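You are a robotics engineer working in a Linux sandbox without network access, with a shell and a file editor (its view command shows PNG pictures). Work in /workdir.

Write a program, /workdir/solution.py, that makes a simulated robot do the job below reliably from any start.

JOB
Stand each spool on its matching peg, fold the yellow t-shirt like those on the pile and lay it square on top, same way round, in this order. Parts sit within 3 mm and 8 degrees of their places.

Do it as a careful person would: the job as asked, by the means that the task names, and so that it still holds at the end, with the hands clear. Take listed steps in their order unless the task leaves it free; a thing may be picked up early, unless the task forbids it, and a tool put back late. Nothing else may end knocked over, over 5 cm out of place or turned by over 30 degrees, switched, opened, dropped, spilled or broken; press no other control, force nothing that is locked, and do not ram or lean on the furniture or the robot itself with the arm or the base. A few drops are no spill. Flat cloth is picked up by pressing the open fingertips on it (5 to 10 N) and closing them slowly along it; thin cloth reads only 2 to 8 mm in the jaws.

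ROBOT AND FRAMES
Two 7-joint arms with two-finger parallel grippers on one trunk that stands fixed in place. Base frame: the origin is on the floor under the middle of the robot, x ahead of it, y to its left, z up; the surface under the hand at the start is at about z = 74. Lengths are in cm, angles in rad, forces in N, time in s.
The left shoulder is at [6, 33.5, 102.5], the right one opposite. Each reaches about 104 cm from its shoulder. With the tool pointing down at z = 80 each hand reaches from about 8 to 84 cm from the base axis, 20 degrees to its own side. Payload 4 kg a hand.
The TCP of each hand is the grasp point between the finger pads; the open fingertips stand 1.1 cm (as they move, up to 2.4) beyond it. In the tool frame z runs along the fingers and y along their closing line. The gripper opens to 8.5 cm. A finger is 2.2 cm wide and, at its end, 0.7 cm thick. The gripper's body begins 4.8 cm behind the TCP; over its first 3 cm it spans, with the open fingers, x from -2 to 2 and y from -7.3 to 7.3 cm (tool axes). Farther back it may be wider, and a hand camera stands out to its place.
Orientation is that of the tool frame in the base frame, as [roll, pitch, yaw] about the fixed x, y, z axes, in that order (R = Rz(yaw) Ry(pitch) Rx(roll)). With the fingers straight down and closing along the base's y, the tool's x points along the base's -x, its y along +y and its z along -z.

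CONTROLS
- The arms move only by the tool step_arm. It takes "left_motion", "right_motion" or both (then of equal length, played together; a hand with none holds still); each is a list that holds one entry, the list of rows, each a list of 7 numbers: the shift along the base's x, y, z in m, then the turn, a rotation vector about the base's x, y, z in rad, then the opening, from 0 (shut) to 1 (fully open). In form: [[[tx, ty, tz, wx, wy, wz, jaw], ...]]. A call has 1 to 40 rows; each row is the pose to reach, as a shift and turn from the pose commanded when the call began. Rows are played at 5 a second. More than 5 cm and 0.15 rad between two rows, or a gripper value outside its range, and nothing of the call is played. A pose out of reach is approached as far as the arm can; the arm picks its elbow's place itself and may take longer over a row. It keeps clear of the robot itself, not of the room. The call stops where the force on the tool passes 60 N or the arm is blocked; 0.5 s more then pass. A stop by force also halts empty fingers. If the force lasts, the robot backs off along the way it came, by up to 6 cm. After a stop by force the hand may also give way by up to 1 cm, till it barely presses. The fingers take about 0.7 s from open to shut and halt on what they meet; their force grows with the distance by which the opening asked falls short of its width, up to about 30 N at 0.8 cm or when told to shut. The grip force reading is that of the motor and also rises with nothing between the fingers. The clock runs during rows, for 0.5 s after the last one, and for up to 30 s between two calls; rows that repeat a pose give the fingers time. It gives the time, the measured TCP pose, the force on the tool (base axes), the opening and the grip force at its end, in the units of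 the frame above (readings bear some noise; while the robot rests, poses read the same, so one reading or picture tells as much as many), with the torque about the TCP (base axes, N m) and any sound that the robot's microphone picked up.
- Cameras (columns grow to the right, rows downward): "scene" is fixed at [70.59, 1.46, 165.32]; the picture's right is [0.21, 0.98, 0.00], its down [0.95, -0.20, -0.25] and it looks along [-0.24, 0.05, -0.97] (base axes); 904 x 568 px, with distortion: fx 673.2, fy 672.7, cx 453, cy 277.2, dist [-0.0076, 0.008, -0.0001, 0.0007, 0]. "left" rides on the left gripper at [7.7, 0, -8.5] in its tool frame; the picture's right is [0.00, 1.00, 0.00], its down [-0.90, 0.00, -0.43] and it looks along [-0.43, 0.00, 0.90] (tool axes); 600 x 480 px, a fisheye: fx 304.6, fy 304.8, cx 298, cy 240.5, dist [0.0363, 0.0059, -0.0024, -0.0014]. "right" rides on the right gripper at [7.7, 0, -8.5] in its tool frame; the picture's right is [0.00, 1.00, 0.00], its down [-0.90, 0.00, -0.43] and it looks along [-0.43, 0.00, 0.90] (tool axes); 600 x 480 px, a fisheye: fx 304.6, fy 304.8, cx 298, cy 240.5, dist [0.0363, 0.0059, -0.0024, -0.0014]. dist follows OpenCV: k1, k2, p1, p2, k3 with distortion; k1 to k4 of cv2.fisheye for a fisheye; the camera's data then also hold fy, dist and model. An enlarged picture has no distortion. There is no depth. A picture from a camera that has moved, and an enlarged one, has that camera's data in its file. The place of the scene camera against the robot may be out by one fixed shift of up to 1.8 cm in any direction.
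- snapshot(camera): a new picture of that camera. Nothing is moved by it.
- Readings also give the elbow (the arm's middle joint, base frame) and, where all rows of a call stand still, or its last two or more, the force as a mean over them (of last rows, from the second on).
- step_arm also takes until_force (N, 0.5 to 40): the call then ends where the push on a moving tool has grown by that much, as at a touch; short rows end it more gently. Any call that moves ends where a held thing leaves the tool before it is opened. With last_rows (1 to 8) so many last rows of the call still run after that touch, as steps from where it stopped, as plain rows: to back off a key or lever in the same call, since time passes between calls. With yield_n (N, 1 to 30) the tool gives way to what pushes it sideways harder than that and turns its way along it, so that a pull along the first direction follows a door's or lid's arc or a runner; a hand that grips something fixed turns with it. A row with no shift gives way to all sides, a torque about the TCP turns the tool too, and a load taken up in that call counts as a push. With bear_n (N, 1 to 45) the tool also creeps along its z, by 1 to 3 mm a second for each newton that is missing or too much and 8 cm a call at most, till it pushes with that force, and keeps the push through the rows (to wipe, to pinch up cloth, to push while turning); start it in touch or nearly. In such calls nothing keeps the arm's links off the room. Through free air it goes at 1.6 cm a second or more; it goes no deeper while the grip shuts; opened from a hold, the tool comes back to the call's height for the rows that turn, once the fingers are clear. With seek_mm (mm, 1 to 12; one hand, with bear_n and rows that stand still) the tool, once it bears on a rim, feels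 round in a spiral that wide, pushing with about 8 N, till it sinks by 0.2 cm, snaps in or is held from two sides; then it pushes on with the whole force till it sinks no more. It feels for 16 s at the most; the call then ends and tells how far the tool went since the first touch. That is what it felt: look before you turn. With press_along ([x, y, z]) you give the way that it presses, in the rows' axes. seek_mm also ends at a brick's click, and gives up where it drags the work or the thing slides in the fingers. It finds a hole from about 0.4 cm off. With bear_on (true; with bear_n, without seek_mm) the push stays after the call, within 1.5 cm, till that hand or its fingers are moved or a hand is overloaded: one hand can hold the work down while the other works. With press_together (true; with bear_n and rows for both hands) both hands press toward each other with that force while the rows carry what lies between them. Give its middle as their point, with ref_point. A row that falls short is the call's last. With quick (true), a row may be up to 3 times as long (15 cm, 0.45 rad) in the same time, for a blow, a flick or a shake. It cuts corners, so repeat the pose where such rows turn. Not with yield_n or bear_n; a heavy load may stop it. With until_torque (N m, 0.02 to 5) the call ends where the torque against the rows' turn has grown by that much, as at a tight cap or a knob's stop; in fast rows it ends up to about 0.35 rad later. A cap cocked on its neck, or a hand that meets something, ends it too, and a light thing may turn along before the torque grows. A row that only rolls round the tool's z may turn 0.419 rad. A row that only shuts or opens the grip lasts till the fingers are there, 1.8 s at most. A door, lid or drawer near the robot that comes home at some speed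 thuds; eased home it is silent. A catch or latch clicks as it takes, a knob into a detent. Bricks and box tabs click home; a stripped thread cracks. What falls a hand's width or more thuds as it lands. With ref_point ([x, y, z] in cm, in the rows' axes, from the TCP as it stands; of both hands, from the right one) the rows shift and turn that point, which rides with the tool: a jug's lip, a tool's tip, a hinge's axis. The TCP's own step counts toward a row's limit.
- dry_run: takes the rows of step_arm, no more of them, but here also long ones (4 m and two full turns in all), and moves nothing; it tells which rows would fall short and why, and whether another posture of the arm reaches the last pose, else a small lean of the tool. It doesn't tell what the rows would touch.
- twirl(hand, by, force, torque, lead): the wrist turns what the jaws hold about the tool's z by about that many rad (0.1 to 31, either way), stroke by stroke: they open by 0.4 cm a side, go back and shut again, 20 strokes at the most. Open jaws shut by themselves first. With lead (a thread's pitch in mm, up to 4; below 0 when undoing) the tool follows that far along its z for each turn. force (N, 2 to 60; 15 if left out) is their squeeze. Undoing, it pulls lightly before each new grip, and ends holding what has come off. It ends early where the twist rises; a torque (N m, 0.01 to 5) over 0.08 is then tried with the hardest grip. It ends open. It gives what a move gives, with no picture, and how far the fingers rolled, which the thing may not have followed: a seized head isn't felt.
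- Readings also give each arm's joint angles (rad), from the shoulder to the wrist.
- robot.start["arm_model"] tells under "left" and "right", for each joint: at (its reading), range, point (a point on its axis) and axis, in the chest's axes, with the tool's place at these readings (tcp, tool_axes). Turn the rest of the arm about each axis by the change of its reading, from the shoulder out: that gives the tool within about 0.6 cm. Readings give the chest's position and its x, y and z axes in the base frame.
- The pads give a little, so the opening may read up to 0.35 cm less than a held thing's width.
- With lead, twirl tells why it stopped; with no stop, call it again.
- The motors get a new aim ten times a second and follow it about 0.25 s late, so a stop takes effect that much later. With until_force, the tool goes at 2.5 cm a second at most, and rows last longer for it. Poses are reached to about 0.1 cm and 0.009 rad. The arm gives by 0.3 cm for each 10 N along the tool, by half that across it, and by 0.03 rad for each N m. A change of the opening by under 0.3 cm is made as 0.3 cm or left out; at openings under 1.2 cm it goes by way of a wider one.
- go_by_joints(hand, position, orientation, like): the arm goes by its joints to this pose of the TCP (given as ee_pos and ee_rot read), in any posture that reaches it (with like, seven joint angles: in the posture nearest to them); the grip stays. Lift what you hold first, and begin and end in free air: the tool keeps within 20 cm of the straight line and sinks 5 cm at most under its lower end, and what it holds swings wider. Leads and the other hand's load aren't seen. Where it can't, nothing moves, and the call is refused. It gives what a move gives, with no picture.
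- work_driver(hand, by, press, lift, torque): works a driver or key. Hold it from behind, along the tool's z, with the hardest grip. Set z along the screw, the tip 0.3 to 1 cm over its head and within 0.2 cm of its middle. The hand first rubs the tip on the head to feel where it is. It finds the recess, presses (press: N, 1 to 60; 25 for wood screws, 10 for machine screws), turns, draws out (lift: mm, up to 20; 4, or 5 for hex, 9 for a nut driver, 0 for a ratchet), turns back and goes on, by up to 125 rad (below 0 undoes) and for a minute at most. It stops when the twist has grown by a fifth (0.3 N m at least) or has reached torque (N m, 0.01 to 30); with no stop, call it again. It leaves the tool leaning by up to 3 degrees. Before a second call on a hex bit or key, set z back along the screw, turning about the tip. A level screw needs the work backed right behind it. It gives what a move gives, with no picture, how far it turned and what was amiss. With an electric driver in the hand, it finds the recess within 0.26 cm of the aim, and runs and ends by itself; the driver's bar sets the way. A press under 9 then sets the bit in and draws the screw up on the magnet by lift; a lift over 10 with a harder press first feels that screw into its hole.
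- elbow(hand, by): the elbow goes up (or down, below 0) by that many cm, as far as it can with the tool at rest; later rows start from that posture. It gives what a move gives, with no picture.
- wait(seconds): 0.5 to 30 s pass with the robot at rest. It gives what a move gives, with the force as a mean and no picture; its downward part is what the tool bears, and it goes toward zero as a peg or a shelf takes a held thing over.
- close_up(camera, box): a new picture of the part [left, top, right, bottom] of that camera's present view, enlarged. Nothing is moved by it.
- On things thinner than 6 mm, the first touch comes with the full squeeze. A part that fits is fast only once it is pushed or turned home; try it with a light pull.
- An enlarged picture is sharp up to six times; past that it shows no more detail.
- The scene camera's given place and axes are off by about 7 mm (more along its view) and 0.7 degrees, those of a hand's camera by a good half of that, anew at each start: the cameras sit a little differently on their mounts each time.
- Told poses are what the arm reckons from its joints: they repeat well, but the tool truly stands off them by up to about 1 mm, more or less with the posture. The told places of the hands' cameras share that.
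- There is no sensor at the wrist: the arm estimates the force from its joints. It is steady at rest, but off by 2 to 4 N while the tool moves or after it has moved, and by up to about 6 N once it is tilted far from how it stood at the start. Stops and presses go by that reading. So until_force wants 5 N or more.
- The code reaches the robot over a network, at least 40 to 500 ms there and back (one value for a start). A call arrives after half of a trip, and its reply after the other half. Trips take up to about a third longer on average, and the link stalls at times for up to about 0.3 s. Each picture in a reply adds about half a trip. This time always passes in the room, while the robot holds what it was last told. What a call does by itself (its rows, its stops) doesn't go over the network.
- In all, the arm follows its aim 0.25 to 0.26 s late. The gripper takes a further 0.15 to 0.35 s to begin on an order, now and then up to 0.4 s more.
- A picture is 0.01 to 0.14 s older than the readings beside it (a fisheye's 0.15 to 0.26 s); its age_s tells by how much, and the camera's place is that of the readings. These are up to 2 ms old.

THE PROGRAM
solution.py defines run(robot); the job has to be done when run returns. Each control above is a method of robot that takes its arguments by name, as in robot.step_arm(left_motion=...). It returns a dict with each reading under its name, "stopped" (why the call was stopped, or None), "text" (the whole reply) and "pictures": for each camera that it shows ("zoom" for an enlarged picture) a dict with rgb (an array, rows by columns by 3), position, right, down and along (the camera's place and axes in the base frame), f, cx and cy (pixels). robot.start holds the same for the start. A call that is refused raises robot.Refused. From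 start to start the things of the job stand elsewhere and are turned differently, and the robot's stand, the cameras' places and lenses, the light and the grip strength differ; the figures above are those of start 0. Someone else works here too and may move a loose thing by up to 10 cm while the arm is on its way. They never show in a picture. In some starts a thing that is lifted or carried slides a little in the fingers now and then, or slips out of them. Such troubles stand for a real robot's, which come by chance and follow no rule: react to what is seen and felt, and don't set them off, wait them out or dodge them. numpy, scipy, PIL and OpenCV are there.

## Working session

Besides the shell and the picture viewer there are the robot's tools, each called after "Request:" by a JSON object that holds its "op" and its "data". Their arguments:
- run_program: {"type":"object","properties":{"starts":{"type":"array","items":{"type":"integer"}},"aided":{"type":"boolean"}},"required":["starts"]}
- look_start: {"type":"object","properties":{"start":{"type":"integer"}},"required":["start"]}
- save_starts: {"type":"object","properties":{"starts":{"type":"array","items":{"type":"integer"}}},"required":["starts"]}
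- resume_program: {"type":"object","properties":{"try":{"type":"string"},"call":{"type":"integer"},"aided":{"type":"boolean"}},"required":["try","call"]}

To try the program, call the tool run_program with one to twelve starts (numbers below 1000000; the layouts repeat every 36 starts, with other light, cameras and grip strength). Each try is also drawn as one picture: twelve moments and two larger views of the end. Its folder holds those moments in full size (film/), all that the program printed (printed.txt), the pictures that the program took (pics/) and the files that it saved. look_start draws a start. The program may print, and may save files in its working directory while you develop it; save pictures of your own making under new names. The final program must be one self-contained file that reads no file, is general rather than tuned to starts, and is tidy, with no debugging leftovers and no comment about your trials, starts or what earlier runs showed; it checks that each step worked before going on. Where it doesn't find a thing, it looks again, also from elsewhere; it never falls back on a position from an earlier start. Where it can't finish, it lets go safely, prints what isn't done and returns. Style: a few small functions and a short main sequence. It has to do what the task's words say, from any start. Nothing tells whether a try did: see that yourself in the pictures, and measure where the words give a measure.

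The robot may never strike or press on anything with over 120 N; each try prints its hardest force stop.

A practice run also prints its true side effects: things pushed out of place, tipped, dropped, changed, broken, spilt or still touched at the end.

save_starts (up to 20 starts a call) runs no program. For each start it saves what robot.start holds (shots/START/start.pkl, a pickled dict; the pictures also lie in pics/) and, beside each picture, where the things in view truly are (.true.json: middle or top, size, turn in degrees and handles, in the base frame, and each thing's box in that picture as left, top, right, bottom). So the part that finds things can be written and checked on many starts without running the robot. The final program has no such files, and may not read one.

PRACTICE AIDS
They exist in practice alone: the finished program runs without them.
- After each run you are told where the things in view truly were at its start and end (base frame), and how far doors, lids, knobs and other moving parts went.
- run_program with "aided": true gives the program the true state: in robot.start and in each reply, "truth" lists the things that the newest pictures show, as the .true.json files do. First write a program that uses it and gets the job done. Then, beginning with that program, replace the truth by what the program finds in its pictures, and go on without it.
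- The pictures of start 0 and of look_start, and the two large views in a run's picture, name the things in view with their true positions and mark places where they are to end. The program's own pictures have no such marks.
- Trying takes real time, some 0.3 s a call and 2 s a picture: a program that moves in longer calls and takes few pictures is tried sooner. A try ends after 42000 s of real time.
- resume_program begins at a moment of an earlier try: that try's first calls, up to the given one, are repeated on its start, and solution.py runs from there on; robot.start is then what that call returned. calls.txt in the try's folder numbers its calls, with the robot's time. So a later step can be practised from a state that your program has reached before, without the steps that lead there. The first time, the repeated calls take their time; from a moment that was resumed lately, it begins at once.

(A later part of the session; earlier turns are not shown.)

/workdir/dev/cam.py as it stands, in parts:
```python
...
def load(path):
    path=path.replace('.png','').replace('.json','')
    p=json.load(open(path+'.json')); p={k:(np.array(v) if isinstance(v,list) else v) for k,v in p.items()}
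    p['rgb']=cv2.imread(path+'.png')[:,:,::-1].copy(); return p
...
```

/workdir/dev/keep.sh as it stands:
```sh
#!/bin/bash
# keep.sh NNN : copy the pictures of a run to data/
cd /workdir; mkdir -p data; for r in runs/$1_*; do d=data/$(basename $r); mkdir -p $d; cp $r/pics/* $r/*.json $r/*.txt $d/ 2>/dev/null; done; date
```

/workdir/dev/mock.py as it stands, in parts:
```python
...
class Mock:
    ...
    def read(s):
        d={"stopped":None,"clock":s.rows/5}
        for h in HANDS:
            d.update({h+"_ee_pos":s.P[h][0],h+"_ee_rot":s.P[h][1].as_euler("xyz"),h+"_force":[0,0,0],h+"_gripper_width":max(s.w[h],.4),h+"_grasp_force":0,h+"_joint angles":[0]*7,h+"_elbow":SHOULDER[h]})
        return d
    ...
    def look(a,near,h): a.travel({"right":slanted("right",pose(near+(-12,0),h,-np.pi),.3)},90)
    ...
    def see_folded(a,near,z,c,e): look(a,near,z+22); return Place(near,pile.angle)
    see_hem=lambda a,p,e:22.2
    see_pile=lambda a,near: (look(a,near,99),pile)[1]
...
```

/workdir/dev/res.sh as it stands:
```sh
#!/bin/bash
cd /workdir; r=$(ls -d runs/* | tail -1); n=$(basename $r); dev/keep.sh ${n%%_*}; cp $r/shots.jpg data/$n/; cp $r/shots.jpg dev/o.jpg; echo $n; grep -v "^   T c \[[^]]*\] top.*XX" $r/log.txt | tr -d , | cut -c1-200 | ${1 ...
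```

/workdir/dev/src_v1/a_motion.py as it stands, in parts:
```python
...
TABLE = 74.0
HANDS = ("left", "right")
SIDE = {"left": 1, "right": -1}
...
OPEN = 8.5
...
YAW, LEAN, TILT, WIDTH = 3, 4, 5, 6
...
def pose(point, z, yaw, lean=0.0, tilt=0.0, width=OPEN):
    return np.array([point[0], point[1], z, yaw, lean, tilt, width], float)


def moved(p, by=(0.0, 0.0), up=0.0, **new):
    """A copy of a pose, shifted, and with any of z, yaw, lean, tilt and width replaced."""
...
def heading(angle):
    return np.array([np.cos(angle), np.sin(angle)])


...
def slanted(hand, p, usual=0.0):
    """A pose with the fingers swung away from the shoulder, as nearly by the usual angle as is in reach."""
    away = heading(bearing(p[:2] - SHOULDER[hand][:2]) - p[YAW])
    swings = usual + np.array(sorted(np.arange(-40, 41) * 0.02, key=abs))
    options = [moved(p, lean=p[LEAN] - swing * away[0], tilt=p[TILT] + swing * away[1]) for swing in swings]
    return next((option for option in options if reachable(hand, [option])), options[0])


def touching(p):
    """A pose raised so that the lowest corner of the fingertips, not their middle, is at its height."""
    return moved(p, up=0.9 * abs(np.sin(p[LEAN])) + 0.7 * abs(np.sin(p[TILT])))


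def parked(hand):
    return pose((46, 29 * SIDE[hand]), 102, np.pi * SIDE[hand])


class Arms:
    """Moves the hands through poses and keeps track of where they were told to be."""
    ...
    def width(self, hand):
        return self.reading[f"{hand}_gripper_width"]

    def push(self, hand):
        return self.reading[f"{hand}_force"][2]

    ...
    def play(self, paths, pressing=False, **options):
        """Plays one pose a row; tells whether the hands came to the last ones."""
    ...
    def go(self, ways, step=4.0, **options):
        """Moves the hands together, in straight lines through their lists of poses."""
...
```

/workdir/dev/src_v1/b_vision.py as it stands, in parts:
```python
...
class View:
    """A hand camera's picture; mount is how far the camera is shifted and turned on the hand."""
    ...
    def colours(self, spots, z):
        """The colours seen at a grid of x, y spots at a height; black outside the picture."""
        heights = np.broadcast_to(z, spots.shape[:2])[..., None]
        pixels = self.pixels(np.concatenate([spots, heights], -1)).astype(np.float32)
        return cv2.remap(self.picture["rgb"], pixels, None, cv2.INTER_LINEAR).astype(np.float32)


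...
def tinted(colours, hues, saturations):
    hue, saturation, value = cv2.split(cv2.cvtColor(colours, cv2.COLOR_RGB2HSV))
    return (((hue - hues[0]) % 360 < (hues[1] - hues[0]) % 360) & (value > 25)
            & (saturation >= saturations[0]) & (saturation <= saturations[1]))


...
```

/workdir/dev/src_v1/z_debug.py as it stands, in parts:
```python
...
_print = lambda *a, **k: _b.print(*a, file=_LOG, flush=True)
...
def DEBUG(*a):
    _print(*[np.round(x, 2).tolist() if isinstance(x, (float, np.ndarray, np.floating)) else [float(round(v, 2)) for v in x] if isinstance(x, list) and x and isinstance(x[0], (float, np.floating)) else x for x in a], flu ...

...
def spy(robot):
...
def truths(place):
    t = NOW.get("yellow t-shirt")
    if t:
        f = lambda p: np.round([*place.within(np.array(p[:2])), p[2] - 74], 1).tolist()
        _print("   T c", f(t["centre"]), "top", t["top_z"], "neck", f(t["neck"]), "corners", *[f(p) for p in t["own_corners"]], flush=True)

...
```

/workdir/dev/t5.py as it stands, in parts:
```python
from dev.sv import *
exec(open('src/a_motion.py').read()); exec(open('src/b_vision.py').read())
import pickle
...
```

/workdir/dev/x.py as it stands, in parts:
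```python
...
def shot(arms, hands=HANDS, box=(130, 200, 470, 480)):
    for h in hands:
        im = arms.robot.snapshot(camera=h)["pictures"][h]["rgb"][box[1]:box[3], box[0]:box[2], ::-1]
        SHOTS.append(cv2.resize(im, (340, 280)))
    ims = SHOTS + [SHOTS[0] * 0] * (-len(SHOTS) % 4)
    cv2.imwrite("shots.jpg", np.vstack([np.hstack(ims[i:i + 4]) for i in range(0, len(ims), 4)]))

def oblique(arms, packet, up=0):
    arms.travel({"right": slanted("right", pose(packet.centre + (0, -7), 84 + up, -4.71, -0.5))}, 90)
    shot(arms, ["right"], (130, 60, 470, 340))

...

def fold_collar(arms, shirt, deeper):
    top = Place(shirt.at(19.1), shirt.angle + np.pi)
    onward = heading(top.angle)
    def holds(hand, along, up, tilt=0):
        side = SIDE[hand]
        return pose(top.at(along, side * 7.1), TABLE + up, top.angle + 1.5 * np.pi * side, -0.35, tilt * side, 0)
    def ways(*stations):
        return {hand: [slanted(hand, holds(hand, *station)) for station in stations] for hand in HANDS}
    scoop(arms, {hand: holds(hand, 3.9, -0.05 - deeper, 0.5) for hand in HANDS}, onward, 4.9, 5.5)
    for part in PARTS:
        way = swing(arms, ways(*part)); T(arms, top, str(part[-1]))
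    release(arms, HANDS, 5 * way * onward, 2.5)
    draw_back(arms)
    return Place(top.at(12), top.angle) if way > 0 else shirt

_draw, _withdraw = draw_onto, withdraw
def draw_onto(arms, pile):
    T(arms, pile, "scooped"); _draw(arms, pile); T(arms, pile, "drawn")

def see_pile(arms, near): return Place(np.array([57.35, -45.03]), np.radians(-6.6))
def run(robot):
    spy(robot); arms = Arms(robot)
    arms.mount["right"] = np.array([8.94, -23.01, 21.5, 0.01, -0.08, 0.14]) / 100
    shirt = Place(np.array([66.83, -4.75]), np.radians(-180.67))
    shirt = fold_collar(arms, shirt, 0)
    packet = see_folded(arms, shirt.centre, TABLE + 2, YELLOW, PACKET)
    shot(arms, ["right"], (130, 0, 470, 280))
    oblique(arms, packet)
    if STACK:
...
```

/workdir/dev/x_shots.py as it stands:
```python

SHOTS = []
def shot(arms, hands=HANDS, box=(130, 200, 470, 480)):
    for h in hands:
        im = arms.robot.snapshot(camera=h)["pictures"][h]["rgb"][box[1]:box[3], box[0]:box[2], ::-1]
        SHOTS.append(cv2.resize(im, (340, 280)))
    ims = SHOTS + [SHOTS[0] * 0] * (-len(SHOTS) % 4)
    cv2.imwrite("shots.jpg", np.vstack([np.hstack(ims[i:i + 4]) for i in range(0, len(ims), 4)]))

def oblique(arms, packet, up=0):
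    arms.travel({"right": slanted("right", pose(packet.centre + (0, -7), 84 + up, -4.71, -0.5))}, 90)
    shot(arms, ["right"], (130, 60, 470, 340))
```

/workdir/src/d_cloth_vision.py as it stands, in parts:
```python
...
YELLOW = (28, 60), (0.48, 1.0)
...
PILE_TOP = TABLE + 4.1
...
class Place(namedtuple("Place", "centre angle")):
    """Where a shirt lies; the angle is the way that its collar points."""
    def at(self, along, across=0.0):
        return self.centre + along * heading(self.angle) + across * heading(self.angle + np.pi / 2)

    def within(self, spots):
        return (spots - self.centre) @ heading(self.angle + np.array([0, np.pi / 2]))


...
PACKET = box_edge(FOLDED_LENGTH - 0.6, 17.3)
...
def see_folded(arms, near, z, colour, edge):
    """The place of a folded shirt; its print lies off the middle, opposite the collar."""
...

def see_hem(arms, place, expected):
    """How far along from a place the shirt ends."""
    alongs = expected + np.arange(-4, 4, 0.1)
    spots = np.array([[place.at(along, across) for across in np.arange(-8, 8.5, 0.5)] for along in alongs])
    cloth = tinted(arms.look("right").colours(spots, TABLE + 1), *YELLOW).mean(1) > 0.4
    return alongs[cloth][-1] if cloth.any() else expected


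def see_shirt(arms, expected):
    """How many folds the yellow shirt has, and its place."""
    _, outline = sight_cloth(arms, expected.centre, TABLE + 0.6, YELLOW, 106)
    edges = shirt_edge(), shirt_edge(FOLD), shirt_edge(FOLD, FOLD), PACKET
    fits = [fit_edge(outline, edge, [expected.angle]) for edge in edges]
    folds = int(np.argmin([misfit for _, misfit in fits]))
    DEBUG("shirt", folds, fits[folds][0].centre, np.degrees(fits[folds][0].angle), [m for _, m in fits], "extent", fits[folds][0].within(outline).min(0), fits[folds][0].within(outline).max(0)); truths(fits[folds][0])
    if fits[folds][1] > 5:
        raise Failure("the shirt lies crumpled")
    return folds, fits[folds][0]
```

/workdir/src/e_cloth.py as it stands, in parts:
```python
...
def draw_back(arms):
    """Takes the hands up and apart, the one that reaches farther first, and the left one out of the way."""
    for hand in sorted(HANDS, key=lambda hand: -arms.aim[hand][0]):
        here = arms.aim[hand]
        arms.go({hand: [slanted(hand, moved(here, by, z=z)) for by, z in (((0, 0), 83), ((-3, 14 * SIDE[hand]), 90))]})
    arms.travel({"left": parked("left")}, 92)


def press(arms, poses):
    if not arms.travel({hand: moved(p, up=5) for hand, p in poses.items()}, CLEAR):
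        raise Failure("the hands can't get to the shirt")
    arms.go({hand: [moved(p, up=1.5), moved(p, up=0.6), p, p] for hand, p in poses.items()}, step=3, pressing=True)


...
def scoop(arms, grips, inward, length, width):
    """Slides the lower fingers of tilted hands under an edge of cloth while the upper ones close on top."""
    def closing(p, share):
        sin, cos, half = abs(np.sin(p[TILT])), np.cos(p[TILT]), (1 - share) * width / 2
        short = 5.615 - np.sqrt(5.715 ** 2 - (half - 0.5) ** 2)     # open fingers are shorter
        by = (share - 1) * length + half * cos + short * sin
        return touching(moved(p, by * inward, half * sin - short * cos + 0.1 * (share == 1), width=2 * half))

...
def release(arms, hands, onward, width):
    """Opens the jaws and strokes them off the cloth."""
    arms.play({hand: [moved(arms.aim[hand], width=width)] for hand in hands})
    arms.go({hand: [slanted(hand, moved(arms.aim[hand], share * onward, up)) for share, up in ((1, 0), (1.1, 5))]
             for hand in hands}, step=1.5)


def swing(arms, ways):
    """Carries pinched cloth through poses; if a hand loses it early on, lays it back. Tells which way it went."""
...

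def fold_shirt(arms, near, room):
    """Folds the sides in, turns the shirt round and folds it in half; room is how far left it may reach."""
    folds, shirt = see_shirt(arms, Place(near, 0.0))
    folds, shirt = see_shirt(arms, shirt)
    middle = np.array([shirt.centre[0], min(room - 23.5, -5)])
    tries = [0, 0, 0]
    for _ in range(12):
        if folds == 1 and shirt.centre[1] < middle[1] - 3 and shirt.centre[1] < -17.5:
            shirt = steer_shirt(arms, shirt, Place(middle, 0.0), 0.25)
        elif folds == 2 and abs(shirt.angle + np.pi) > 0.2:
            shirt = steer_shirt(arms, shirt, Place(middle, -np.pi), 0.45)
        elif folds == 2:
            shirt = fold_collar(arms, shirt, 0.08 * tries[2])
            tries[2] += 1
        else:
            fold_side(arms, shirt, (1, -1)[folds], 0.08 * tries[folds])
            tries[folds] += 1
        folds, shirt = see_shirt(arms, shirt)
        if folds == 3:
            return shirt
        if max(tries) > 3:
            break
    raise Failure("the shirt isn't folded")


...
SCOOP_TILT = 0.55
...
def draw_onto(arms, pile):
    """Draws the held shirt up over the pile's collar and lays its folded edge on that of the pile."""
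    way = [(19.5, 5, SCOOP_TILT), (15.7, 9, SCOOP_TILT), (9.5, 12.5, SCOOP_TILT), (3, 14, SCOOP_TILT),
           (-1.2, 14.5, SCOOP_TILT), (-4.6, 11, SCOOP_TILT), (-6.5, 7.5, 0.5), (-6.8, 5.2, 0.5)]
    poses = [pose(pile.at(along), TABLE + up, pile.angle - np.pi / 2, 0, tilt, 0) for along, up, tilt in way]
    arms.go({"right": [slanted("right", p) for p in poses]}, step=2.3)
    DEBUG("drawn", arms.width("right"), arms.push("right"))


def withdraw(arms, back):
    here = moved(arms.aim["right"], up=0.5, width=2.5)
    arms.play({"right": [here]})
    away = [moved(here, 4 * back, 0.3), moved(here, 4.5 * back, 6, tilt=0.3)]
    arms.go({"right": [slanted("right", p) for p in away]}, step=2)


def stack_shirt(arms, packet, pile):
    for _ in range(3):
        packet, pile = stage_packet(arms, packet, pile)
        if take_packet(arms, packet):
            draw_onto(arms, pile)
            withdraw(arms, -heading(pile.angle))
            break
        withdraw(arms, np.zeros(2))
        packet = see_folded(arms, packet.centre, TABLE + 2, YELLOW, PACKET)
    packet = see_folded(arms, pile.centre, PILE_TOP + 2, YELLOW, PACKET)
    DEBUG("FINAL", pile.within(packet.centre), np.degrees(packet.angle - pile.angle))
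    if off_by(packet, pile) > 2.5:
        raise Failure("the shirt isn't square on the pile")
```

View /workdir/dev/o.jpg

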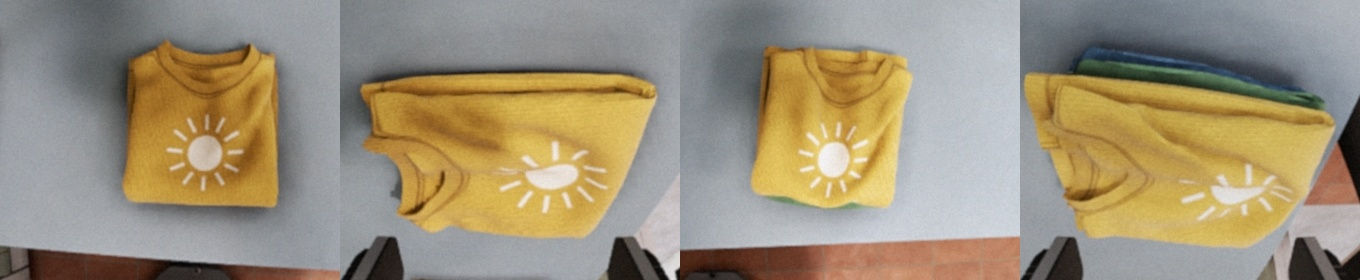

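```bash
cd /workdir; tail -n +118 runs/039_start117/calls.txt | head -42 | tr '\n' ';'; ls data/039_start117/*_right.png | tail -12 | tr '\n' ' '; cat > dev/t16.py <<'E'
from dev.sv import *
for f in sorted(glob.glob("/workdir/src/[a-y]_*.py")): exec(open(f).read())
shirt = Place(np.array([66.83, -4.75]), np.radians(-180.67)); top = Place(shirt.at(19.1), shirt.angle + np.pi)
F=sorted(glob.glob("data/039_*/*_right.png")); out=[]
for f in F[-11:-8]:
    v=View(load(f),np.array([8.94, -23.01, 21.5, 0.01, -0.08, 0.14]) / 100)
    al=np.arange(8,26,.1); ac=np.arange(-13,13,.1)
    sp=np.array([[top.at(a,c) for c in ac] for a in al]); col=v.colours(sp,TABLE+1); m=tinted(col,*YELLOW)
    rows=m[:,50:-50].mean(1)>.4; hem=al[rows][-1] if rows.any() else 0
    band=m[(al>hem-4)&(al<hem-1)].mean(0)>.5
    print(f,v.place,hem,ac[band][[0,-1]] if band.any() else None)
    out.append(col[::-1,::-1,::-1].astype(np.uint8))
cv2.imwrite("dev/o.jpg",np.hstack(out))
E
dev/py dev/t16.py
```

```text
118 250.4 s step_arm;119 250.6 s snapshot;120 256.6 s step_arm;121 258.3 s step_arm;122 261.0 s step_arm;123 266.0 s step_arm;124 266.2 s snapshot;125 268.0 s step_arm;126 268.2 s snapshot;127 269.9 s step_arm;128 270.1 s snapshot;129 272.4 s step_arm;130 274.7 s step_arm;131 276.4 s step_arm;132 278.1 s step_arm;133 282.4 s step_arm;134 286.7 s step_arm;135 286.9 s snapshot;136 287.3 s snapshot;137 291.8 s step_arm;138 292.0 s snapshot;139 296.6 s step_arm;140 298.3 s step_arm;141 302.6 s step_arm;142 303.7 s step_arm;143 306.0 s step_arm;144 306.2 s snapshot;145 310.9 s step_arm;146 312.6 s step_arm;147 316.1 s step_arm;148 316.3 s snapshot;149 321.5 s step_arm;150 321.7 s snapshot;151 323.2 s step_arm;152 325.7 s step_arm;153 329.4 s step_arm;154 329.5 s snapshot;155 329.9 s snapshot;156 334.3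 s step_arm;157 334.5 s snapshot;data/039_start117/156_right.png data/039_start117/158_right.png data/039_start117/160_right.png data/039_start117/168_right.png data/039_start117/169_right.png data/039_start117/171_right.png data/039_start117/178_right.png data/039_start117/183_right.png data/039_start117/185_right.png data/039_start117/189_right.png data/039_start117/190_right.png data/039_start117/193_right.png data/039_start117/158_right.png [ 58.83004642 -22.716736    92.08535478] 20.09999999999996 [-8.2  9.8]
data/039_start117/160_right.png [ 65.28046851 -22.72645638  83.92519755] 18.29999999999996 [-8.6 -3.7]
data/039_start117/168_right.png [ 52.58734882  -6.55944752 110.08445372] 20.799999999999955 [-8.   9.4]
```

View /workdir/dev/o.jpg

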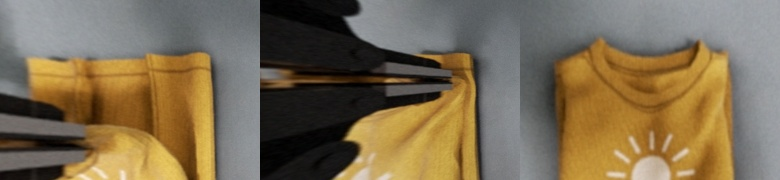

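```bash
cd /workdir; sed -i 's/F\[-11:-8\]/F[-12:-10]/' dev/t16.py; dev/py dev/t16.py; cat > dev/e.py <<'E'
from dev.sub import sub
s=open('src/d_cloth_vision.py').read()
a=s.index('def see_hem'); b=s.index('def see_shirt')
s=s[:a]+'''def hem_shift(arms, expected):
    """How far along and across the middle of the hem lies from where it is expected; 0 if it is hidden."""
    steps = np.arange(-130, 131) / 10
    spots = expected.at(steps[:, None, None], steps[:, None])
    cloth = tinted(arms.look("right").colours(spots, TABLE + 1), *YELLOW)
    along = steps[cloth[:, np.abs(steps) < 8].mean(1) > 0.4].max(initial=-13)
    across = steps[cloth[np.abs(steps - along + 2.5) <= 1.5].any(0)]
    return (along, across.mean()) if abs(along) < 4 and 15 < len(across) / 10 < 21 else (0, 0)


'''+s[b:]
open('src/d_cloth_vision.py','w').write(s)
s=open('src/e_cloth.py').read()
a=s.index('def fold_collar'); b=s.index('def fold_shirt')
s=s[:a]+'''def fold_collar(arms, shirt, deeper):
    """Takes the shoulders, draws the shirt toward the robot and rolls them over onto the hem.

    The hands keep so low that the sleeves have no room to fall open.
    """
    def holds(hand, place, along, up, tilt):
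        side = SIDE[hand]
        return pose(place.at(along, side * 7.1), TABLE + up, place.angle + 1.5 * np.pi * side, -0.35, tilt * side, 0)

    def ways(place, *stations):
        return {hand: [slanted(hand, holds(hand, place, *station)) for station in stations] for hand in HANDS}

    top = Place(shirt.at(19.1), shirt.angle + np.pi)
    onward, way = heading(top.angle), -1
    if scoop(arms, {hand: holds(hand, top, 3.9, -0.05 - deeper, 0.5) for hand in HANDS}, onward, 4.9, 5.5):
        way = swing(arms, ways(top, (2, 1.5, 0.5), (-3, 2.5, 0.5), (-9, 3, 0.5), (-15.5, 4, 0.5),
                               (-13, 7.5, 0.4), (-8, 10, 0.3), (0, 11, 0.1), (4, 11.2, 0)))
    if way > 0:
        along, across = hem_shift(arms, Place(top.at(20), top.angle))
        DEBUG("hem", along, across, [arms.width(h) for h in HANDS]); truths(top)
        top = Place(top.at(1.6 * along, across / 2), top.angle + across / 35)
        swing(arms, ways(top, (8, 11.2, 0), (12.2, 10.8, 0), (16.2, 7, 0), (18.7, 2.6, 0)))
    release(arms, HANDS, 5 * way * onward, 2.5)
    draw_back(arms)
    return Place(top.at(11.5), top.angle) if way > 0 else shirt


'''+s[b:]
open('src/e_cloth.py','w').write(s)
E
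dev/py dev/e.py
cat dev/x_shots.py > dev/x_stack.py; cat >> dev/x_stack.py <<'E'
def T(arms, place, note):
    arms.robot.snapshot(camera="right"); _print(note, end=" "); truths(place)
def run(robot):
    spy(robot); arms = Arms(robot)
    arms.mount["right"] = np.array([8.94, -23.01, 21.5, 0.01, -0.08, 0.14]) / 100
    pile = Place(np.array([57.35, -45.03]), np.radians(-6.6))
    arms.aim["right"][WIDTH] = 0
    poses = [pose(pile.at(along), TABLE + up, pile.angle - np.pi / 2, 0, tilt, 0) for along, up, tilt in WAY]
    arms.go({"right": [slanted("right", p) for p in poses]}, step=2.3)
    withdraw(arms, -heading(pile.angle))
    def show():
        packet = see_folded(arms, pile.centre, PILE_TOP + 2, YELLOW, PACKET)
        DEBUG("FINAL", pile.within(packet.centre), np.degrees(packet.angle - pile.angle))
        shot(arms, ["right"], (130, 0, 470, 280))
        oblique(arms, pile, 3)
        return packet
    packet = show()
    if AFTER: AFTER(arms, packet, pile); show()
AFTER = None
S = SCOOP_TILT
WAY = [(19.5, 5, S), (15.7, 9, S), (9.5, 12.5, S), (3, 14, S), (-1.2, 14.5, S), (-4.6, 11, S), (-6.5, 7.5, 0.5), (-6.8, 5.2, 0.5)]
E
cat > dev/sx.sh <<'E'
#!/bin/bash
cd /workdir; cp dev/x_stack.py dev/x.py; echo "$1" >> dev/x.py; dev/mk.sh
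E
chmod +x dev/sx.sh; dev/sx.sh '
WAY[-3:] = [(-5.4, 11, S), (-8, 7.5, .5), (-8.8, 5.4, .5), (-7.0, 5.2, .5)]
def AFTER(arms, packet, pile):
    for along in (-4, 2):
        p = pose(packet.at(along), PILE_TOP + 1.6, packet.angle - np.pi, 0, 0, 0.5)
        press(arms, {"right": p})
        arms.play({"right": [moved(p, width=w, up=-(5.615 - np.sqrt(5.715 ** 2 - (w / 2 - 0.5) ** 2))) for w in np.linspace(1.5, 8.5, 8)]}, pressing=True)
        DEBUG("spread", arms.push("right"))
        arms.go({"right": [moved(arms.aim["right"], up=5)]})
'
```

```text
data/039_start117/156_right.png [ 46.26053583 -22.49543844  92.30815291] 20.399999999999956 [-8.1  9.5]
data/039_start117/158_right.png [ 58.83004642 -22.716736    92.08535478] 20.09999999999996 [-8.2  9.8]
```

Request:
{"op": "resume_program", "data": {"try": "039_start117", "call": 148, "aided": true}}

```text
start 117: the program ran to its end; ended at 359 s after 21 calls; force stops 0; side effects: none; picture: runs/040_start117/film.png
truly, at the start (base frame, cm): red spool middle [60.2, 20.0, 76.0], turned -47.0 degrees; white spool middle [67.5, 16.1, 76.0], turned -125.0 degrees; blue spool middle [52.6, 21.6, 76.0], turned -113.0 degrees; orange spool middle [70.3, 21.6, 76.0], turned 89.0 degrees; green spool middle [48.2, 15.5, 76.0], turned 17.0 degrees; yellow t-shirt middle [67.5, -10.0, 74.2], its own corners (two of the hem, then the upper outer ends) [[47.0, -25.0, 74.2], [47.0, 5.1, 74.3], [77.6, 13.1, 74.3], [77.6, -33.0, 74.3]], the middle of its top edge [85.5, -10.0, 74.2], 100% lying open; spool holder middle [64.0, 29.5, 76.3], turned 0.0 degrees
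truly, at the end (base frame, cm): red spool middle [54.7, 29.5, 77.6], turned -35.0 degrees; white spool middle [59.4, 29.6, 77.6], turned -108.0 degrees; blue spool middle [64.0, 29.6, 77.6], turned -99.0 degrees; orange spool middle [68.6, 29.6, 77.6], turned 73.0 degrees; green spool middle [73.2, 29.6, 77.6], turned 38.0 degrees; yellow t-shirt middle [55.9, -45.1, 79.2], its own corners (two of the hem, then the upper outer ends) [[66.1, -41.8, 79.3], [65.4, -49.6, 79.6], [58.2, -40.3, 79.8], [57.8, -49.4, 79.1]], the middle of its top edge [64.1, -47.3, 78.7], 27% lying open; folded green t-shirt middle [57.7, -45.1, 77.0], turned -97.0 degrees; folded blue t-shirt middle [58.2, -44.7, 75.0], turned -100.0 degrees; spool holder middle [64.0, 29.6, 76.3], turned 0.0 degrees
```

```bash
cd /workdir; dev/res.sh
```

```text
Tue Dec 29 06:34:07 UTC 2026
040_start117
folded [56.33 -45.02] -5.89 misfit 2.59 print [-4.22 -0.81] extent [-9.1 -8.69] [9.27 8.51]
   T c [-0.4 -0.2 5.3] top 81.7 neck [7.8 -1.6 4.6] corners [9.4 4.0 5.3] [9.6 -3.6 5.6] [1.4 4.7 6.1] [1.8 -4.2 5.5]
FINAL [-1.01 -0.1] 0.71
spread 3.1
spread 2.3
folded [56.34 -44.93] -5.79 misfit 2.32 print [-3.9 -0.6] extent [-8.88 -8.69] [9.15 8.53]
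   T c [-0.4 -0.2 5.2] top 81.7 neck [8.0 -1.6 4.7] corners [9.4 4.1 5.3] [9.5 -3.7 5.6] [1.4 4.8 5.8] [1.9 -4.3 5.1]
FINAL [-1.02 -0.01] 0.81
```

View /workdir/dev/o.jpg

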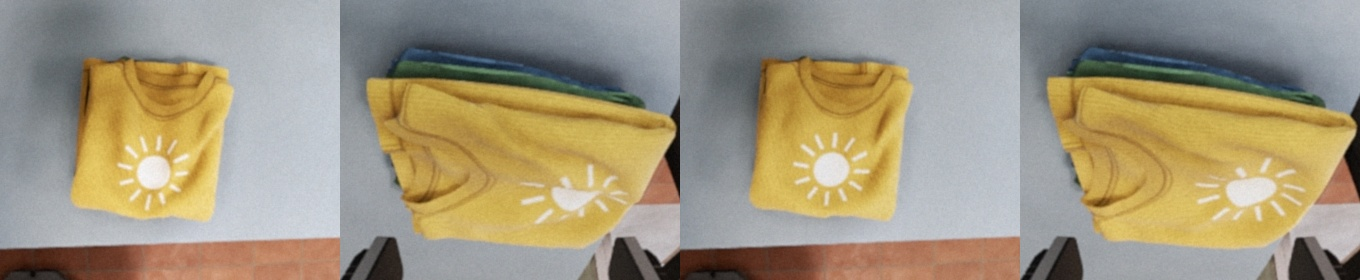

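```bash
cd /workdir; cat > dev/e.py <<'E'
from dev.sub import sub
sub('e_cloth.py','''    """Draws the held shirt up over the pile's collar and lays its folded edge on that of the pile."""
''','''    """Draws the held shirt up over the pile's collar onto the pile; a last push back straightens its folded edge."""
''')
sub('e_cloth.py','''(-1.2, 14.5, SCOOP_TILT), (-4.6, 11, SCOOP_TILT), (-6.5, 7.5, 0.5), (-6.8, 5.2, 0.5)]''','''(-0.9, 14.5, SCOOP_TILT), (-4.4, 11, SCOOP_TILT), (-6.8, 7.5, 0.5), (-7.5, 5.4, 0.5), (-5.9, 5.2, 0.5)]''')
sub('e_cloth.py','''def stack_shirt(''','''def smooth(arms, packet):
    """Spreads the fingers lightly on top of the stacked shirt, across its middle line."""
    for along in (-4.5, 1):
        p = slanted("right", pose(packet.at(along), PILE_TOP + 1.6, packet.angle - np.pi, width=0.5), 0.1)
        press(arms, {"right": touching(p)})
        arms.play({"right": [touching(moved(p, up=-shortening(width), width=width)) for width in np.linspace(1.5, OPEN, 8)]},
                  pressing=True)
        DEBUG("spread", arms.push("right"), p[LEAN], p[TILT])
        arms.go({"right": [slanted("right", moved(arms.aim["right"], up=5))]})


def stack_shirt(''')
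sub('e_cloth.py','''        short = 5.615 - np.sqrt(5.715 ** 2 - (half - 0.5) ** 2)     # open fingers are shorter
''','''        short = shortening(2 * half)
''')
sub('a_motion.py','''def parked(''','''def shortening(width):
    """How much less far the fingers reach when they are open."""
    return 5.615 - np.sqrt(5.715 ** 2 - (width / 2 - 0.5) ** 2)


def parked(''')
sub('e_cloth.py','''            withdraw(arms, -heading(pile.angle))
''','''            withdraw(arms, -heading(pile.angle))
            smooth(arms, pile)
''')
sub('e_cloth.py','Place(top.at(20), top.angle)','Place(top.at(20.3), top.angle)')
sub('dev/mock.py','see_hem=lambda a,p,e:22.2','hem_shift=lambda a,p:(0,0)')
E
dev/py dev/e.py; dev/py dev/mock.py | tr -d ' ' | grep -v '{}$' | sed -E 's/s\[.*\]\]\]/ /' | cut -c1-230
cat dev/x_shots.py > dev/x_full.py; cat >> dev/x_full.py <<'E'
def stereo(arms, place, up):
    for y in (-3.5, 3.5):
        arms.look("right", slanted("right", pose(place.centre + (-9, y), 86 + up, -np.pi), 0.35))
_stack = stack_shirt
def stack_shirt(arms, packet, pile):
    shot(arms, ["right"], (130, 0, 470, 280))
    try: _stack(arms, packet, pile)
    finally:
        shot(arms, ["right"], (130, 0, 470, 280)); stereo(arms, pile, 4)
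_run = run
def run(robot):
    spy(robot); _run(robot)
E
cp dev/x_full.py dev/x.py; dev/mk.sh
```

```text
15(47.0,-30.0,66.7,-67.9,-23.0)179 {'rfold_collar/fold_collar/scoop/press':27.5}
25(47.0,-30.0,63.7,-66.8,-14.0)178 {'rfold_collar/fold_collar/scoop/press':27.5}
```

Request:
{"op": "run_program", "data": {"starts": [203,180,198,195,199,192,213,205,185,182,187,212], "aided": true}}

```text
start 203: the program ran to its end; ended at 404 s after 191 calls; force stops 0; side effects: none; picture: runs/041_start203/film.png
truly, at the start (base frame, cm): red spool middle [58.6, -4.7, 76.0], turned 122.0 degrees; white spool middle [55.9, 5.2, 76.0], turned -102.0 degrees; blue spool middle [60.1, 21.8, 76.0], turned -160.0 degrees; orange spool middle [71.5, 3.4, 76.0], turned -176.0 degrees; green spool middle [62.5, 1.6, 76.0], turned 98.0 degrees; yellow t-shirt middle [72.5, -25.0, 74.2], its own corners (two of the hem, then the upper outer ends) [[52.0, -40.0, 74.2], [52.0, -9.9, 74.3], [82.6, -1.9, 74.3], [82.6, -48.0, 74.3]], the middle of its top edge [90.5, -25.0, 74.2], 100% lying open; spool holder middle [69.0, 14.5, 76.3], turned 0.0 degrees
truly, at the end (base frame, cm): red spool middle [59.9, 14.6, 77.6], turned 158.0 degrees; white spool middle [64.5, 14.6, 77.6], turned -72.0 degrees; blue spool middle [69.1, 14.6, 77.6], turned -125.0 degrees; orange spool middle [73.7, 14.6, 77.6], turned -150.0 degrees; green spool middle [78.2, 14.6, 77.6], turned 127.0 degrees; yellow t-shirt middle [74.6, -62.4, 79.6], its own corners (two of the hem, then the upper outer ends) [[78.9, -51.9, 79.1], [86.7, -59.9, 78.6], [76.2, -57.7, 79.8], [76.0, -60.0, 78.5]], the middle of its top edge [80.6, -61.9, 78.6], 30% lying open; spool holder middle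 [69.0, 14.6, 76.3], turned 0.0 degrees
Done: the spools are on their pegs and the folded shirt is on the pile.

start 180: the program ran to its end; ended at 362 s after 186 calls; force stops 0; side effects: none; picture: runs/041_start180/film.png
truly, at the start (base frame, cm): red spool middle [53.3, 16.1, 76.0], turned 106.0 degrees; white spool middle [67.8, 3.0, 76.0], turned -94.0 degrees; blue spool middle [76.2, 17.1, 76.0], turned -178.0 degrees; orange spool middle [67.3, 8.1, 76.0], turned -53.0 degrees; green spool middle [58.4, 5.4, 76.0], turned -78.0 degrees; yellow t-shirt middle [72.5, -15.0, 74.2], its own corners (two of the hem, then the upper outer ends) [[52.0, -30.0, 74.2], [52.0, 0.1, 74.3], [82.6, 8.1, 74.3], [82.6, -38.0, 74.3]], the middle of its top edge [90.5, -15.0, 74.2], 100% lying open; spool holder middle [69.0, 24.5, 76.3], turned 0.0 degrees
truly, at the end (base frame, cm): red spool middle [59.6, 24.5, 77.6], turned 126.0 degrees; white spool middle [64.2, 24.6, 77.6], turned -71.0 degrees; blue spool middle [68.8, 24.5, 77.6], turned -144.0 degrees; orange spool middle [73.3, 24.5, 77.6], turned 1.0 degrees; green spool middle [78.0, 24.6, 77.6], turned -50.0 degrees; yellow t-shirt middle [72.0, -50.9, 79.2], its own corners (two of the hem, then the upper outer ends) [[81.2, -47.6, 79.3], [82.3, -51.6, 79.4], [72.6, -46.3, 79.5], [74.0, -54.2, 78.9]], the middle of its top edge [80.5, -50.9, 78.9], 28% lying open; spool holder middle [68.8, 24.6, 76.3], turned 0.0 degrees; folded green t-shirt middle [72.7, -51.3, 77.0], turned -85.0 degrees
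Done: the spools are on their pegs and the folded shirt is on the pile.

start 198: the program ran to its end; ended at 460 s after 203 calls; force stops 0; side effects: none; picture: runs/041_start198/film.png
truly, at the start (base frame, cm): red spool middle [70.9, 13.1, 76.0], turned 32.0 degrees; white spool middle [68.8, 3.4, 76.0], turned 9.0 degrees; blue spool middle [59.9, 10.3, 76.0], turned -1.0 degrees; orange spool middle [49.7, -1.5, 76.0], turned -46.0 degrees; green spool middle [49.6, 13.5, 76.0], turned 98.0 degrees; yellow t-shirt middle [67.5, -20.0, 74.2], its own corners (two of the hem, then the upper outer ends) [[47.0, -35.0, 74.2], [47.0, -4.9, 74.3], [77.6, 3.1, 74.3], [77.6, -43.0, 74.3]], the middle of its top edge [85.5, -20.0, 74.2], 100% lying open; spool holder middle [64.0, 19.5, 76.3], turned 0.0 degrees
truly, at the end (base frame, cm): red spool middle [55.0, 19.5, 77.6], turned 96.0 degrees; white spool middle [59.6, 19.5, 77.6], turned 35.0 degrees; blue spool middle [64.2, 19.7, 77.6], turned 22.0 degrees; orange spool middle [68.8, 19.6, 77.6], turned -7.0 degrees; green spool middle [73.4, 19.6, 77.6], turned 123.0 degrees; yellow t-shirt middle [71.1, -56.2, 79.2], its own corners (two of the hem, then the upper outer ends) [[78.8, -49.2, 78.9], [80.4, -58.2, 79.0], [72.8, -51.2, 79.7], [74.1, -58.1, 78.5]], the middle of its top edge [80.1, -53.4, 78.9], 29% lying open; spool holder middle [64.1, 19.6, 76.3], turned 0.0 degrees
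Not finished: the shirt isn't square on the pile.

start 195: the program ran to its end; ended at 464 s after 190 calls; force stops 0; side effects: none; picture: runs/041_start195/film.png
truly, at the start (base frame, cm): red spool middle [61.1, -9.2, 76.0], turned -167.0 degrees; white spool middle [69.3, 0.3, 76.0], turned 157.0 degrees; blue spool middle [46.9, 4.3, 76.0], turned -39.0 degrees; orange spool middle [49.3, -9.5, 76.0], turned 2.0 degrees; green spool middle [61.2, -3.0, 76.0], turned -85.0 degrees; yellow t-shirt middle [67.5, -30.0, 74.2], its own corners (two of the hem, then the upper outer ends) [[47.0, -45.0, 74.2], [47.0, -14.9, 74.3], [77.6, -6.9, 74.3], [77.6, -53.0, 74.3]], the middle of its top edge [85.5, -30.0, 74.2], 100% lying open; spool holder middle [64.0, 9.5, 76.3], turned 0.0 degrees
truly, at the end (base frame, cm): red spool middle [54.7, 9.4, 77.6], turned -129.0 degrees; white spool middle [59.3, 9.4, 77.6], turned -180.0 degrees; blue spool middle [63.9, 9.4, 77.6], turned -1.0 degrees; orange spool middle [68.5, 9.4, 77.6], turned 46.0 degrees; green spool middle [73.1, 9.4, 77.6], turned -51.0 degrees; yellow t-shirt middle [66.8, -67.4, 79.2], its own corners (two of the hem, then the upper outer ends) [[76.6, -67.0, 79.0], [74.2, -75.3, 79.1], [70.1, -64.5, 79.4], [68.3, -68.1, 78.6]], the middle of its top edge [74.8, -70.3, 78.7], 28% lying open; spool holder middle [63.9, 9.4, 76.3], turned 0.0 degrees
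Done: the spools are on their pegs and the folded shirt is on the pile.

start 199: the program ran to its end; ended at 402 s after 190 calls; force stops 0; side effects: none; picture: runs/041_start199/film.png
truly, at the start (base frame, cm): red spool middle [67.6, 2.4, 76.0], turned 133.0 degrees; white spool middle [52.8, 0.8, 76.0], turned -108.0 degrees; blue spool middle [58.1, -5.1, 76.0], turned -179.0 degrees; orange spool middle [61.0, 3.3, 76.0], turned -137.0 degrees; green spool middle [50.9, 8.6, 76.0], turned 91.0 degrees; yellow t-shirt middle [67.5, -25.0, 74.2], its own corners (two of the hem, then the upper outer ends) [[47.0, -40.0, 74.2], [47.0, -9.9, 74.3], [77.6, -1.9, 74.3], [77.6, -48.0, 74.3]], the middle of its top edge [85.5, -25.0, 74.2], 100% lying open; spool holder middle [64.0, 14.5, 76.3], turned 0.0 degrees
truly, at the end (base frame, cm): red spool middle [54.8, 14.5, 77.6], turned 159.0 degrees; white spool middle [59.4, 14.5, 77.6], turned -72.0 degrees; blue spool middle [64.1, 14.6, 77.6], turned -144.0 degrees; orange spool middle [68.7, 14.5, 77.6], turned -108.0 degrees; green spool middle [73.2, 14.6, 77.6], turned 85.0 degrees; yellow t-shirt middle [68.3, -61.3, 79.2], its own corners (two of the hem, then the upper outer ends) [[78.1, -61.3, 79.0], [75.6, -68.2, 79.1], [72.3, -57.1, 79.5], [70.0, -64.6, 78.6]], the middle of its top edge [76.2, -65.6, 78.8], 27% lying open; spool holder middle [64.1, 14.5, 76.3], turned 0.0 degrees
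Done: the spools are on their pegs and the folded shirt is on the pile.

start 192: the program ran to its end; ended at 429 s after 192 calls; force stops 0; side effects: none; picture: runs/041_start192/film.png
truly, at the start (base frame, cm): red spool middle [46.4, 20.3, 76.0], turned 172.0 degrees; white spool middle [57.9, 1.4, 76.0], turned 90.0 degrees; blue spool middle [66.2, 0.6, 76.0], turned 104.0 degrees; orange spool middle [51.4, 0.3, 76.0], turned 6.0 degrees; green spool middle [65.3, 8.7, 76.0], turned -45.0 degrees; yellow t-shirt middle [67.5, -20.0, 74.2], its own corners (two of the hem, then the upper outer ends) [[47.0, -35.0, 74.2], [47.0, -4.9, 74.3], [77.6, 3.1, 74.3], [77.6, -43.0, 74.3]], the middle of its top edge [85.5, -20.0, 74.2], 100% lying open; spool holder middle [64.0, 19.5, 76.3], turned 0.0 degrees
truly, at the end (base frame, cm): red spool middle [55.0, 19.6, 77.6], turned -170.0 degrees; white spool middle [59.6, 19.5, 77.6], turned 121.0 degrees; blue spool middle [64.3, 19.6, 77.6], turned 137.0 degrees; orange spool middle [68.7, 19.6, 77.6], turned 37.0 degrees; green spool middle [73.4, 19.6, 77.6], turned -23.0 degrees; yellow t-shirt middle [68.5, -57.3, 79.3], its own corners (two of the hem, then the upper outer ends) [[73.3, -49.1, 79.0], [78.4, -55.7, 79.0], [68.4, -52.6, 79.5], [68.2, -56.8, 78.5]], the middle of its top edge [75.5, -52.4, 78.7], 27% lying open; spool holder middle [64.2, 19.6, 76.3], turned 0.0 degrees
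Done: the spools are on their pegs and the folded shirt is on the pile.

start 213: the program ran to its end; ended at 367 s after 182 calls; force stops 0; side effects: none; picture: runs/041_start213/film.png
truly, at the start (base frame, cm): red spool middle [70.5, 7.6, 76.0], turned -43.0 degrees; white spool middle [60.4, 9.4, 76.0], turned -3.0 degrees; blue spool middle [55.8, 21.7, 76.0], turned -106.0 degrees; orange spool middle [53.8, 8.3, 76.0], turned -97.0 degrees; green spool middle [73.0, 16.3, 76.0], turned -74.0 degrees; yellow t-shirt middle [72.5, -10.0, 74.2], its own corners (two of the hem, then the upper outer ends) [[52.0, -25.1, 74.2], [52.0, 5.1, 74.3], [82.6, 13.0, 74.3], [82.6, -33.0, 74.3]], the middle of its top edge [90.5, -10.0, 74.2], 100% lying open; spool holder middle [69.0, 29.5, 76.3], turned 0.0 degrees
truly, at the end (base frame, cm): red spool middle [60.3, 29.5, 77.6], turned -21.0 degrees; white spool middle [64.9, 29.5, 77.6], turned 21.0 degrees; blue spool middle [69.5, 29.6, 77.6], turned -92.0 degrees; orange spool middle [74.1, 29.5, 77.6], turned -70.0 degrees; green spool middle [78.7, 29.5, 77.6], turned -60.0 degrees; yellow t-shirt middle [73.3, -44.8, 79.3], its own corners (two of the hem, then the upper outer ends) [[82.8, -40.3, 79.0], [83.1, -48.1, 79.0], [75.2, -39.3, 80.4], [76.2, -47.8, 78.8]], the middle of its top edge [82.0, -44.2, 78.6], 27% lying open; spool holder middle [69.4, 29.5, 76.3], turned 0.0 degrees; folded green t-shirt middle [73.5, -46.6, 77.0], turned -90.0 degrees; folded blue t-shirt middle [74.1, -46.1, 75.0], turned -93.0 degrees
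Done: the spools are on their pegs and the folded shirt is on the pile.

start 205: the program ran to its end; ended at 441 s after 190 calls; force stops 0; side effects: none; picture: runs/041_start205/film.png
truly, at the start (base frame, cm): red spool middle [49.3, 3.2, 76.0], turned -29.0 degrees; white spool middle [52.7, 16.3, 76.0], turned -103.0 degrees; blue spool middle [53.1, -4.5, 76.0], turned 25.0 degrees; orange spool middle [61.3, 0.7, 76.0], turned 83.0 degrees; green spool middle [47.1, -12.1, 76.0], turned 5.0 degrees; yellow t-shirt middle [67.5, -30.0, 74.2], its own corners (two of the hem, then the upper outer ends) [[47.0, -45.0, 74.2], [47.0, -14.9, 74.3], [77.6, -6.9, 74.3], [77.6, -53.0, 74.3]], the middle of its top edge [85.5, -30.0, 74.2], 100% lying open; spool holder middle [64.0, 9.5, 76.3], turned 0.0 degrees
truly, at the end (base frame, cm): red spool middle [54.8, 9.7, 77.6], turned 1.0 degrees; white spool middle [59.3, 9.7, 77.6], turned -82.0 degrees; blue spool middle [64.1, 9.7, 77.6], turned 65.0 degrees; orange spool middle [68.6, 9.8, 77.6], turned 108.0 degrees; green spool middle [73.2, 9.8, 77.6], turned 53.0 degrees; yellow t-shirt middle [64.2, -65.5, 79.3], its own corners (two of the hem, then the upper outer ends) [[74.3, -63.7, 79.8], [72.8, -71.7, 79.5], [66.6, -60.2, 80.5], [67.8, -67.9, 78.6]], the middle of its top edge [73.1, -65.8, 78.8], 29% lying open; spool holder middle [64.0, 9.7, 76.3], turned 0.0 degrees
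Done: the spools are on their pegs and the folded shirt is on the pile.

start 185: the program ran to its end; ended at 422 s after 206 calls; force stops 0; side effects: none; picture: runs/041_start185/film.png
truly, at the start (base frame, cm): red spool middle [69.6, -1.6, 76.0], turned -23.0 degrees; white spool middle [57.3, 5.1, 76.0], turned 28.0 degrees; blue spool middle [53.0, 15.4, 76.0], turned 49.0 degrees; orange spool middle [56.8, -2.7, 76.0], turned 106.0 degrees; green spool middle [80.6, 8.5, 76.0], turned 164.0 degrees; yellow t-shirt middle [72.5, -25.0, 74.2], its own corners (two of the hem, then the upper outer ends) [[52.0, -40.1, 74.2], [52.0, -9.9, 74.3], [82.6, -2.0, 74.3], [82.6, -48.0, 74.3]], the middle of its top edge [90.5, -25.0, 74.2], 100% lying open; spool holder middle [69.0, 14.5, 76.3], turned 0.0 degrees
truly, at the end (base frame, cm): red spool middle [60.0, 14.5, 77.6], turned 5.0 degrees; white spool middle [64.5, 14.5, 77.6], turned 56.0 degrees; blue spool middle [69.2, 14.4, 77.6], turned 70.0 degrees; orange spool middle [73.7, 14.4, 77.6], turned 142.0 degrees; green spool middle [78.3, 14.5, 77.6], turned -143.0 degrees; yellow t-shirt middle [67.9, -60.7, 79.2], its own corners (two of the hem, then the upper outer ends) [[77.1, -54.8, 79.2], [77.9, -63.6, 79.3], [69.6, -55.9, 80.0], [71.7, -63.0, 78.9]], the middle of its top edge [76.2, -62.5, 78.6], 27% lying open; spool holder middle [69.1, 14.4, 76.3], turned 0.0 degrees
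Done: the spools are on their pegs and the folded shirt is on the pile.

start 182: the program ran to its end; ended at 430 s after 190 calls; force stops 0; side effects: none; picture: runs/041_start182/film.png
truly, at the start (base frame, cm): red spool middle [68.1, 2.6, 76.0], turned -125.0 degrees; white spool middle [60.1, 3.6, 76.0], turned -57.0 degrees; blue spool middle [59.8, 10.1, 76.0], turned -97.0 degrees; orange spool middle [48.1, 1.5, 76.0], turned -164.0 degrees; green spool middle [85.7, 3.0, 76.0], turned 117.0 degrees; yellow t-shirt middle [67.5, -20.0, 74.2], its own corners (two of the hem, then the upper outer ends) [[47.0, -35.0, 74.2], [47.0, -4.9, 74.3], [77.6, 3.1, 74.3], [77.6, -43.0, 74.3]], the middle of its top edge [85.5, -20.0, 74.2], 100% lying open; spool holder middle [64.0, 19.5, 76.3], turned 0.0 degrees
truly, at the end (base frame, cm): red spool middle [54.8, 19.6, 77.6], turned -99.0 degrees; white spool middle [59.4, 19.5, 77.6], turned -30.0 degrees; blue spool middle [64.0, 19.6, 77.6], turned -63.0 degrees; orange spool middle [68.5, 19.5, 77.6], turned -127.0 degrees; green spool middle [73.2, 19.6, 77.6], turned 139.0 degrees; yellow t-shirt middle [63.4, -57.0, 79.3], its own corners (two of the hem, then the upper outer ends) [[73.4, -57.2, 79.4], [70.5, -64.6, 79.0], [67.5, -53.1, 79.6], [64.5, -60.6, 78.6]], the middle of its top edge [71.2, -60.4, 78.7], 29% lying open; spool holder middle [64.0, 19.6, 76.3], turned 0.0 degrees; folded green t-shirt middle [63.1, -57.3, 77.0], turned -115.0 degrees; folded blue t-shirt middle [63.4, -57.1, 75.0], turned -118.0 degrees
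Done: the spools are on their pegs and the folded shirt is on the pile.

start 187: the program ran to its end; ended at 377 s after 181 calls; force stops 0; side effects: none; picture: runs/041_start187/film.png
truly, at the start (base frame, cm): red spool middle [56.0, 7.6, 76.0], turned -67.0 degrees; white spool middle [64.9, 13.3, 76.0], turned -54.0 degrees; blue spool middle [54.1, 14.2, 76.0], turned 58.0 degrees; orange spool middle [50.2, 31.0, 76.0], turned -147.0 degrees; green spool middle [77.7, 12.5, 76.0], turned -150.0 degrees; yellow t-shirt middle [67.5, -15.0, 74.2], its own corners (two of the hem, then the upper outer ends) [[47.0, -30.0, 74.2], [47.0, 0.1, 74.3], [77.6, 8.1, 74.3], [77.6, -38.0, 74.3]], the middle of its top edge [85.5, -15.0, 74.2], 100% lying open; spool holder middle [64.0, 24.5, 76.3], turned 0.0 degrees; folded green t-shirt middle [59.0, -51.8, 77.0], turned -110.0 degrees; folded blue t-shirt middle [59.3, -51.6, 75.0], turned -113.0 degrees
truly, at the end (base frame, cm): red spool middle [54.9, 24.6, 77.6], turned -37.0 degrees; white spool middle [59.5, 24.6, 77.6], turned -36.0 degrees; blue spool middle [64.2, 24.6, 77.6], turned 79.0 degrees; orange spool middle [68.7, 24.6, 77.6], turned -144.0 degrees; green spool middle [73.3, 24.6, 77.6], turned -134.0 degrees; yellow t-shirt middle [58.1, -51.3, 79.2], its own corners (two of the hem, then the upper outer ends) [[68.8, -49.9, 79.2], [66.2, -58.0, 79.2], [62.1, -47.5, 79.4], [58.8, -54.7, 78.6]], the middle of its top edge [66.2, -54.8, 78.7], 28% lying open; spool holder middle [64.1, 24.6, 76.3], turned 0.0 degrees; folded green t-shirt middle [59.0, -51.8, 77.0], turned -110.0 degrees; folded blue t-shirt middle [59.3, -51.6, 75.0], turned -113.0 degrees
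Done: the spools are on their pegs and the folded shirt is on the pile.

start 212: the program ran to its end; ended at 402 s after 192 calls; force stops 0; side effects: none; picture: runs/041_start212/film.png
truly, at the start (base frame, cm): red spool middle [66.7, 0.6, 76.0], turned -73.0 degrees; white spool middle [46.1, -7.2, 76.0], turned -179.0 degrees; blue spool middle [57.3, -1.7, 76.0], turned 100.0 degrees; orange spool middle [64.8, -6.9, 76.0], turned -138.0 degrees; green spool middle [73.4, 0.9, 76.0], turned 91.0 degrees; yellow t-shirt middle [67.5, -25.0, 74.2], its own corners (two of the hem, then the upper outer ends) [[47.0, -40.0, 74.2], [47.0, -9.9, 74.3], [77.6, -1.9, 74.3], [77.6, -48.0, 74.3]], the middle of its top edge [85.5, -25.0, 74.2], 100% lying open; spool holder middle [64.0, 14.5, 76.3], turned 0.0 degrees
truly, at the end (base frame, cm): red spool middle [54.9, 14.5, 77.6], turned -35.0 degrees; white spool middle [59.5, 14.5, 77.6], turned -135.0 degrees; blue spool middle [64.1, 14.5, 77.6], turned 135.0 degrees; orange spool middle [68.6, 14.5, 77.6], turned -108.0 degrees; green spool middle [73.2, 14.5, 77.6], turned 109.0 degrees; yellow t-shirt middle [68.5, -62.8, 79.2], its own corners (two of the hem, then the upper outer ends) [[76.0, -56.1, 79.0], [79.0, -63.6, 79.4], [68.6, -57.4, 79.7], [69.1, -61.9, 78.6]], the middle of its top edge [77.3, -60.6, 78.8], 28% lying open; spool holder middle [64.1, 14.5, 76.3], turned 0.0 degrees
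Done: the spools are on their pegs and the folded shirt is on the pile.
```

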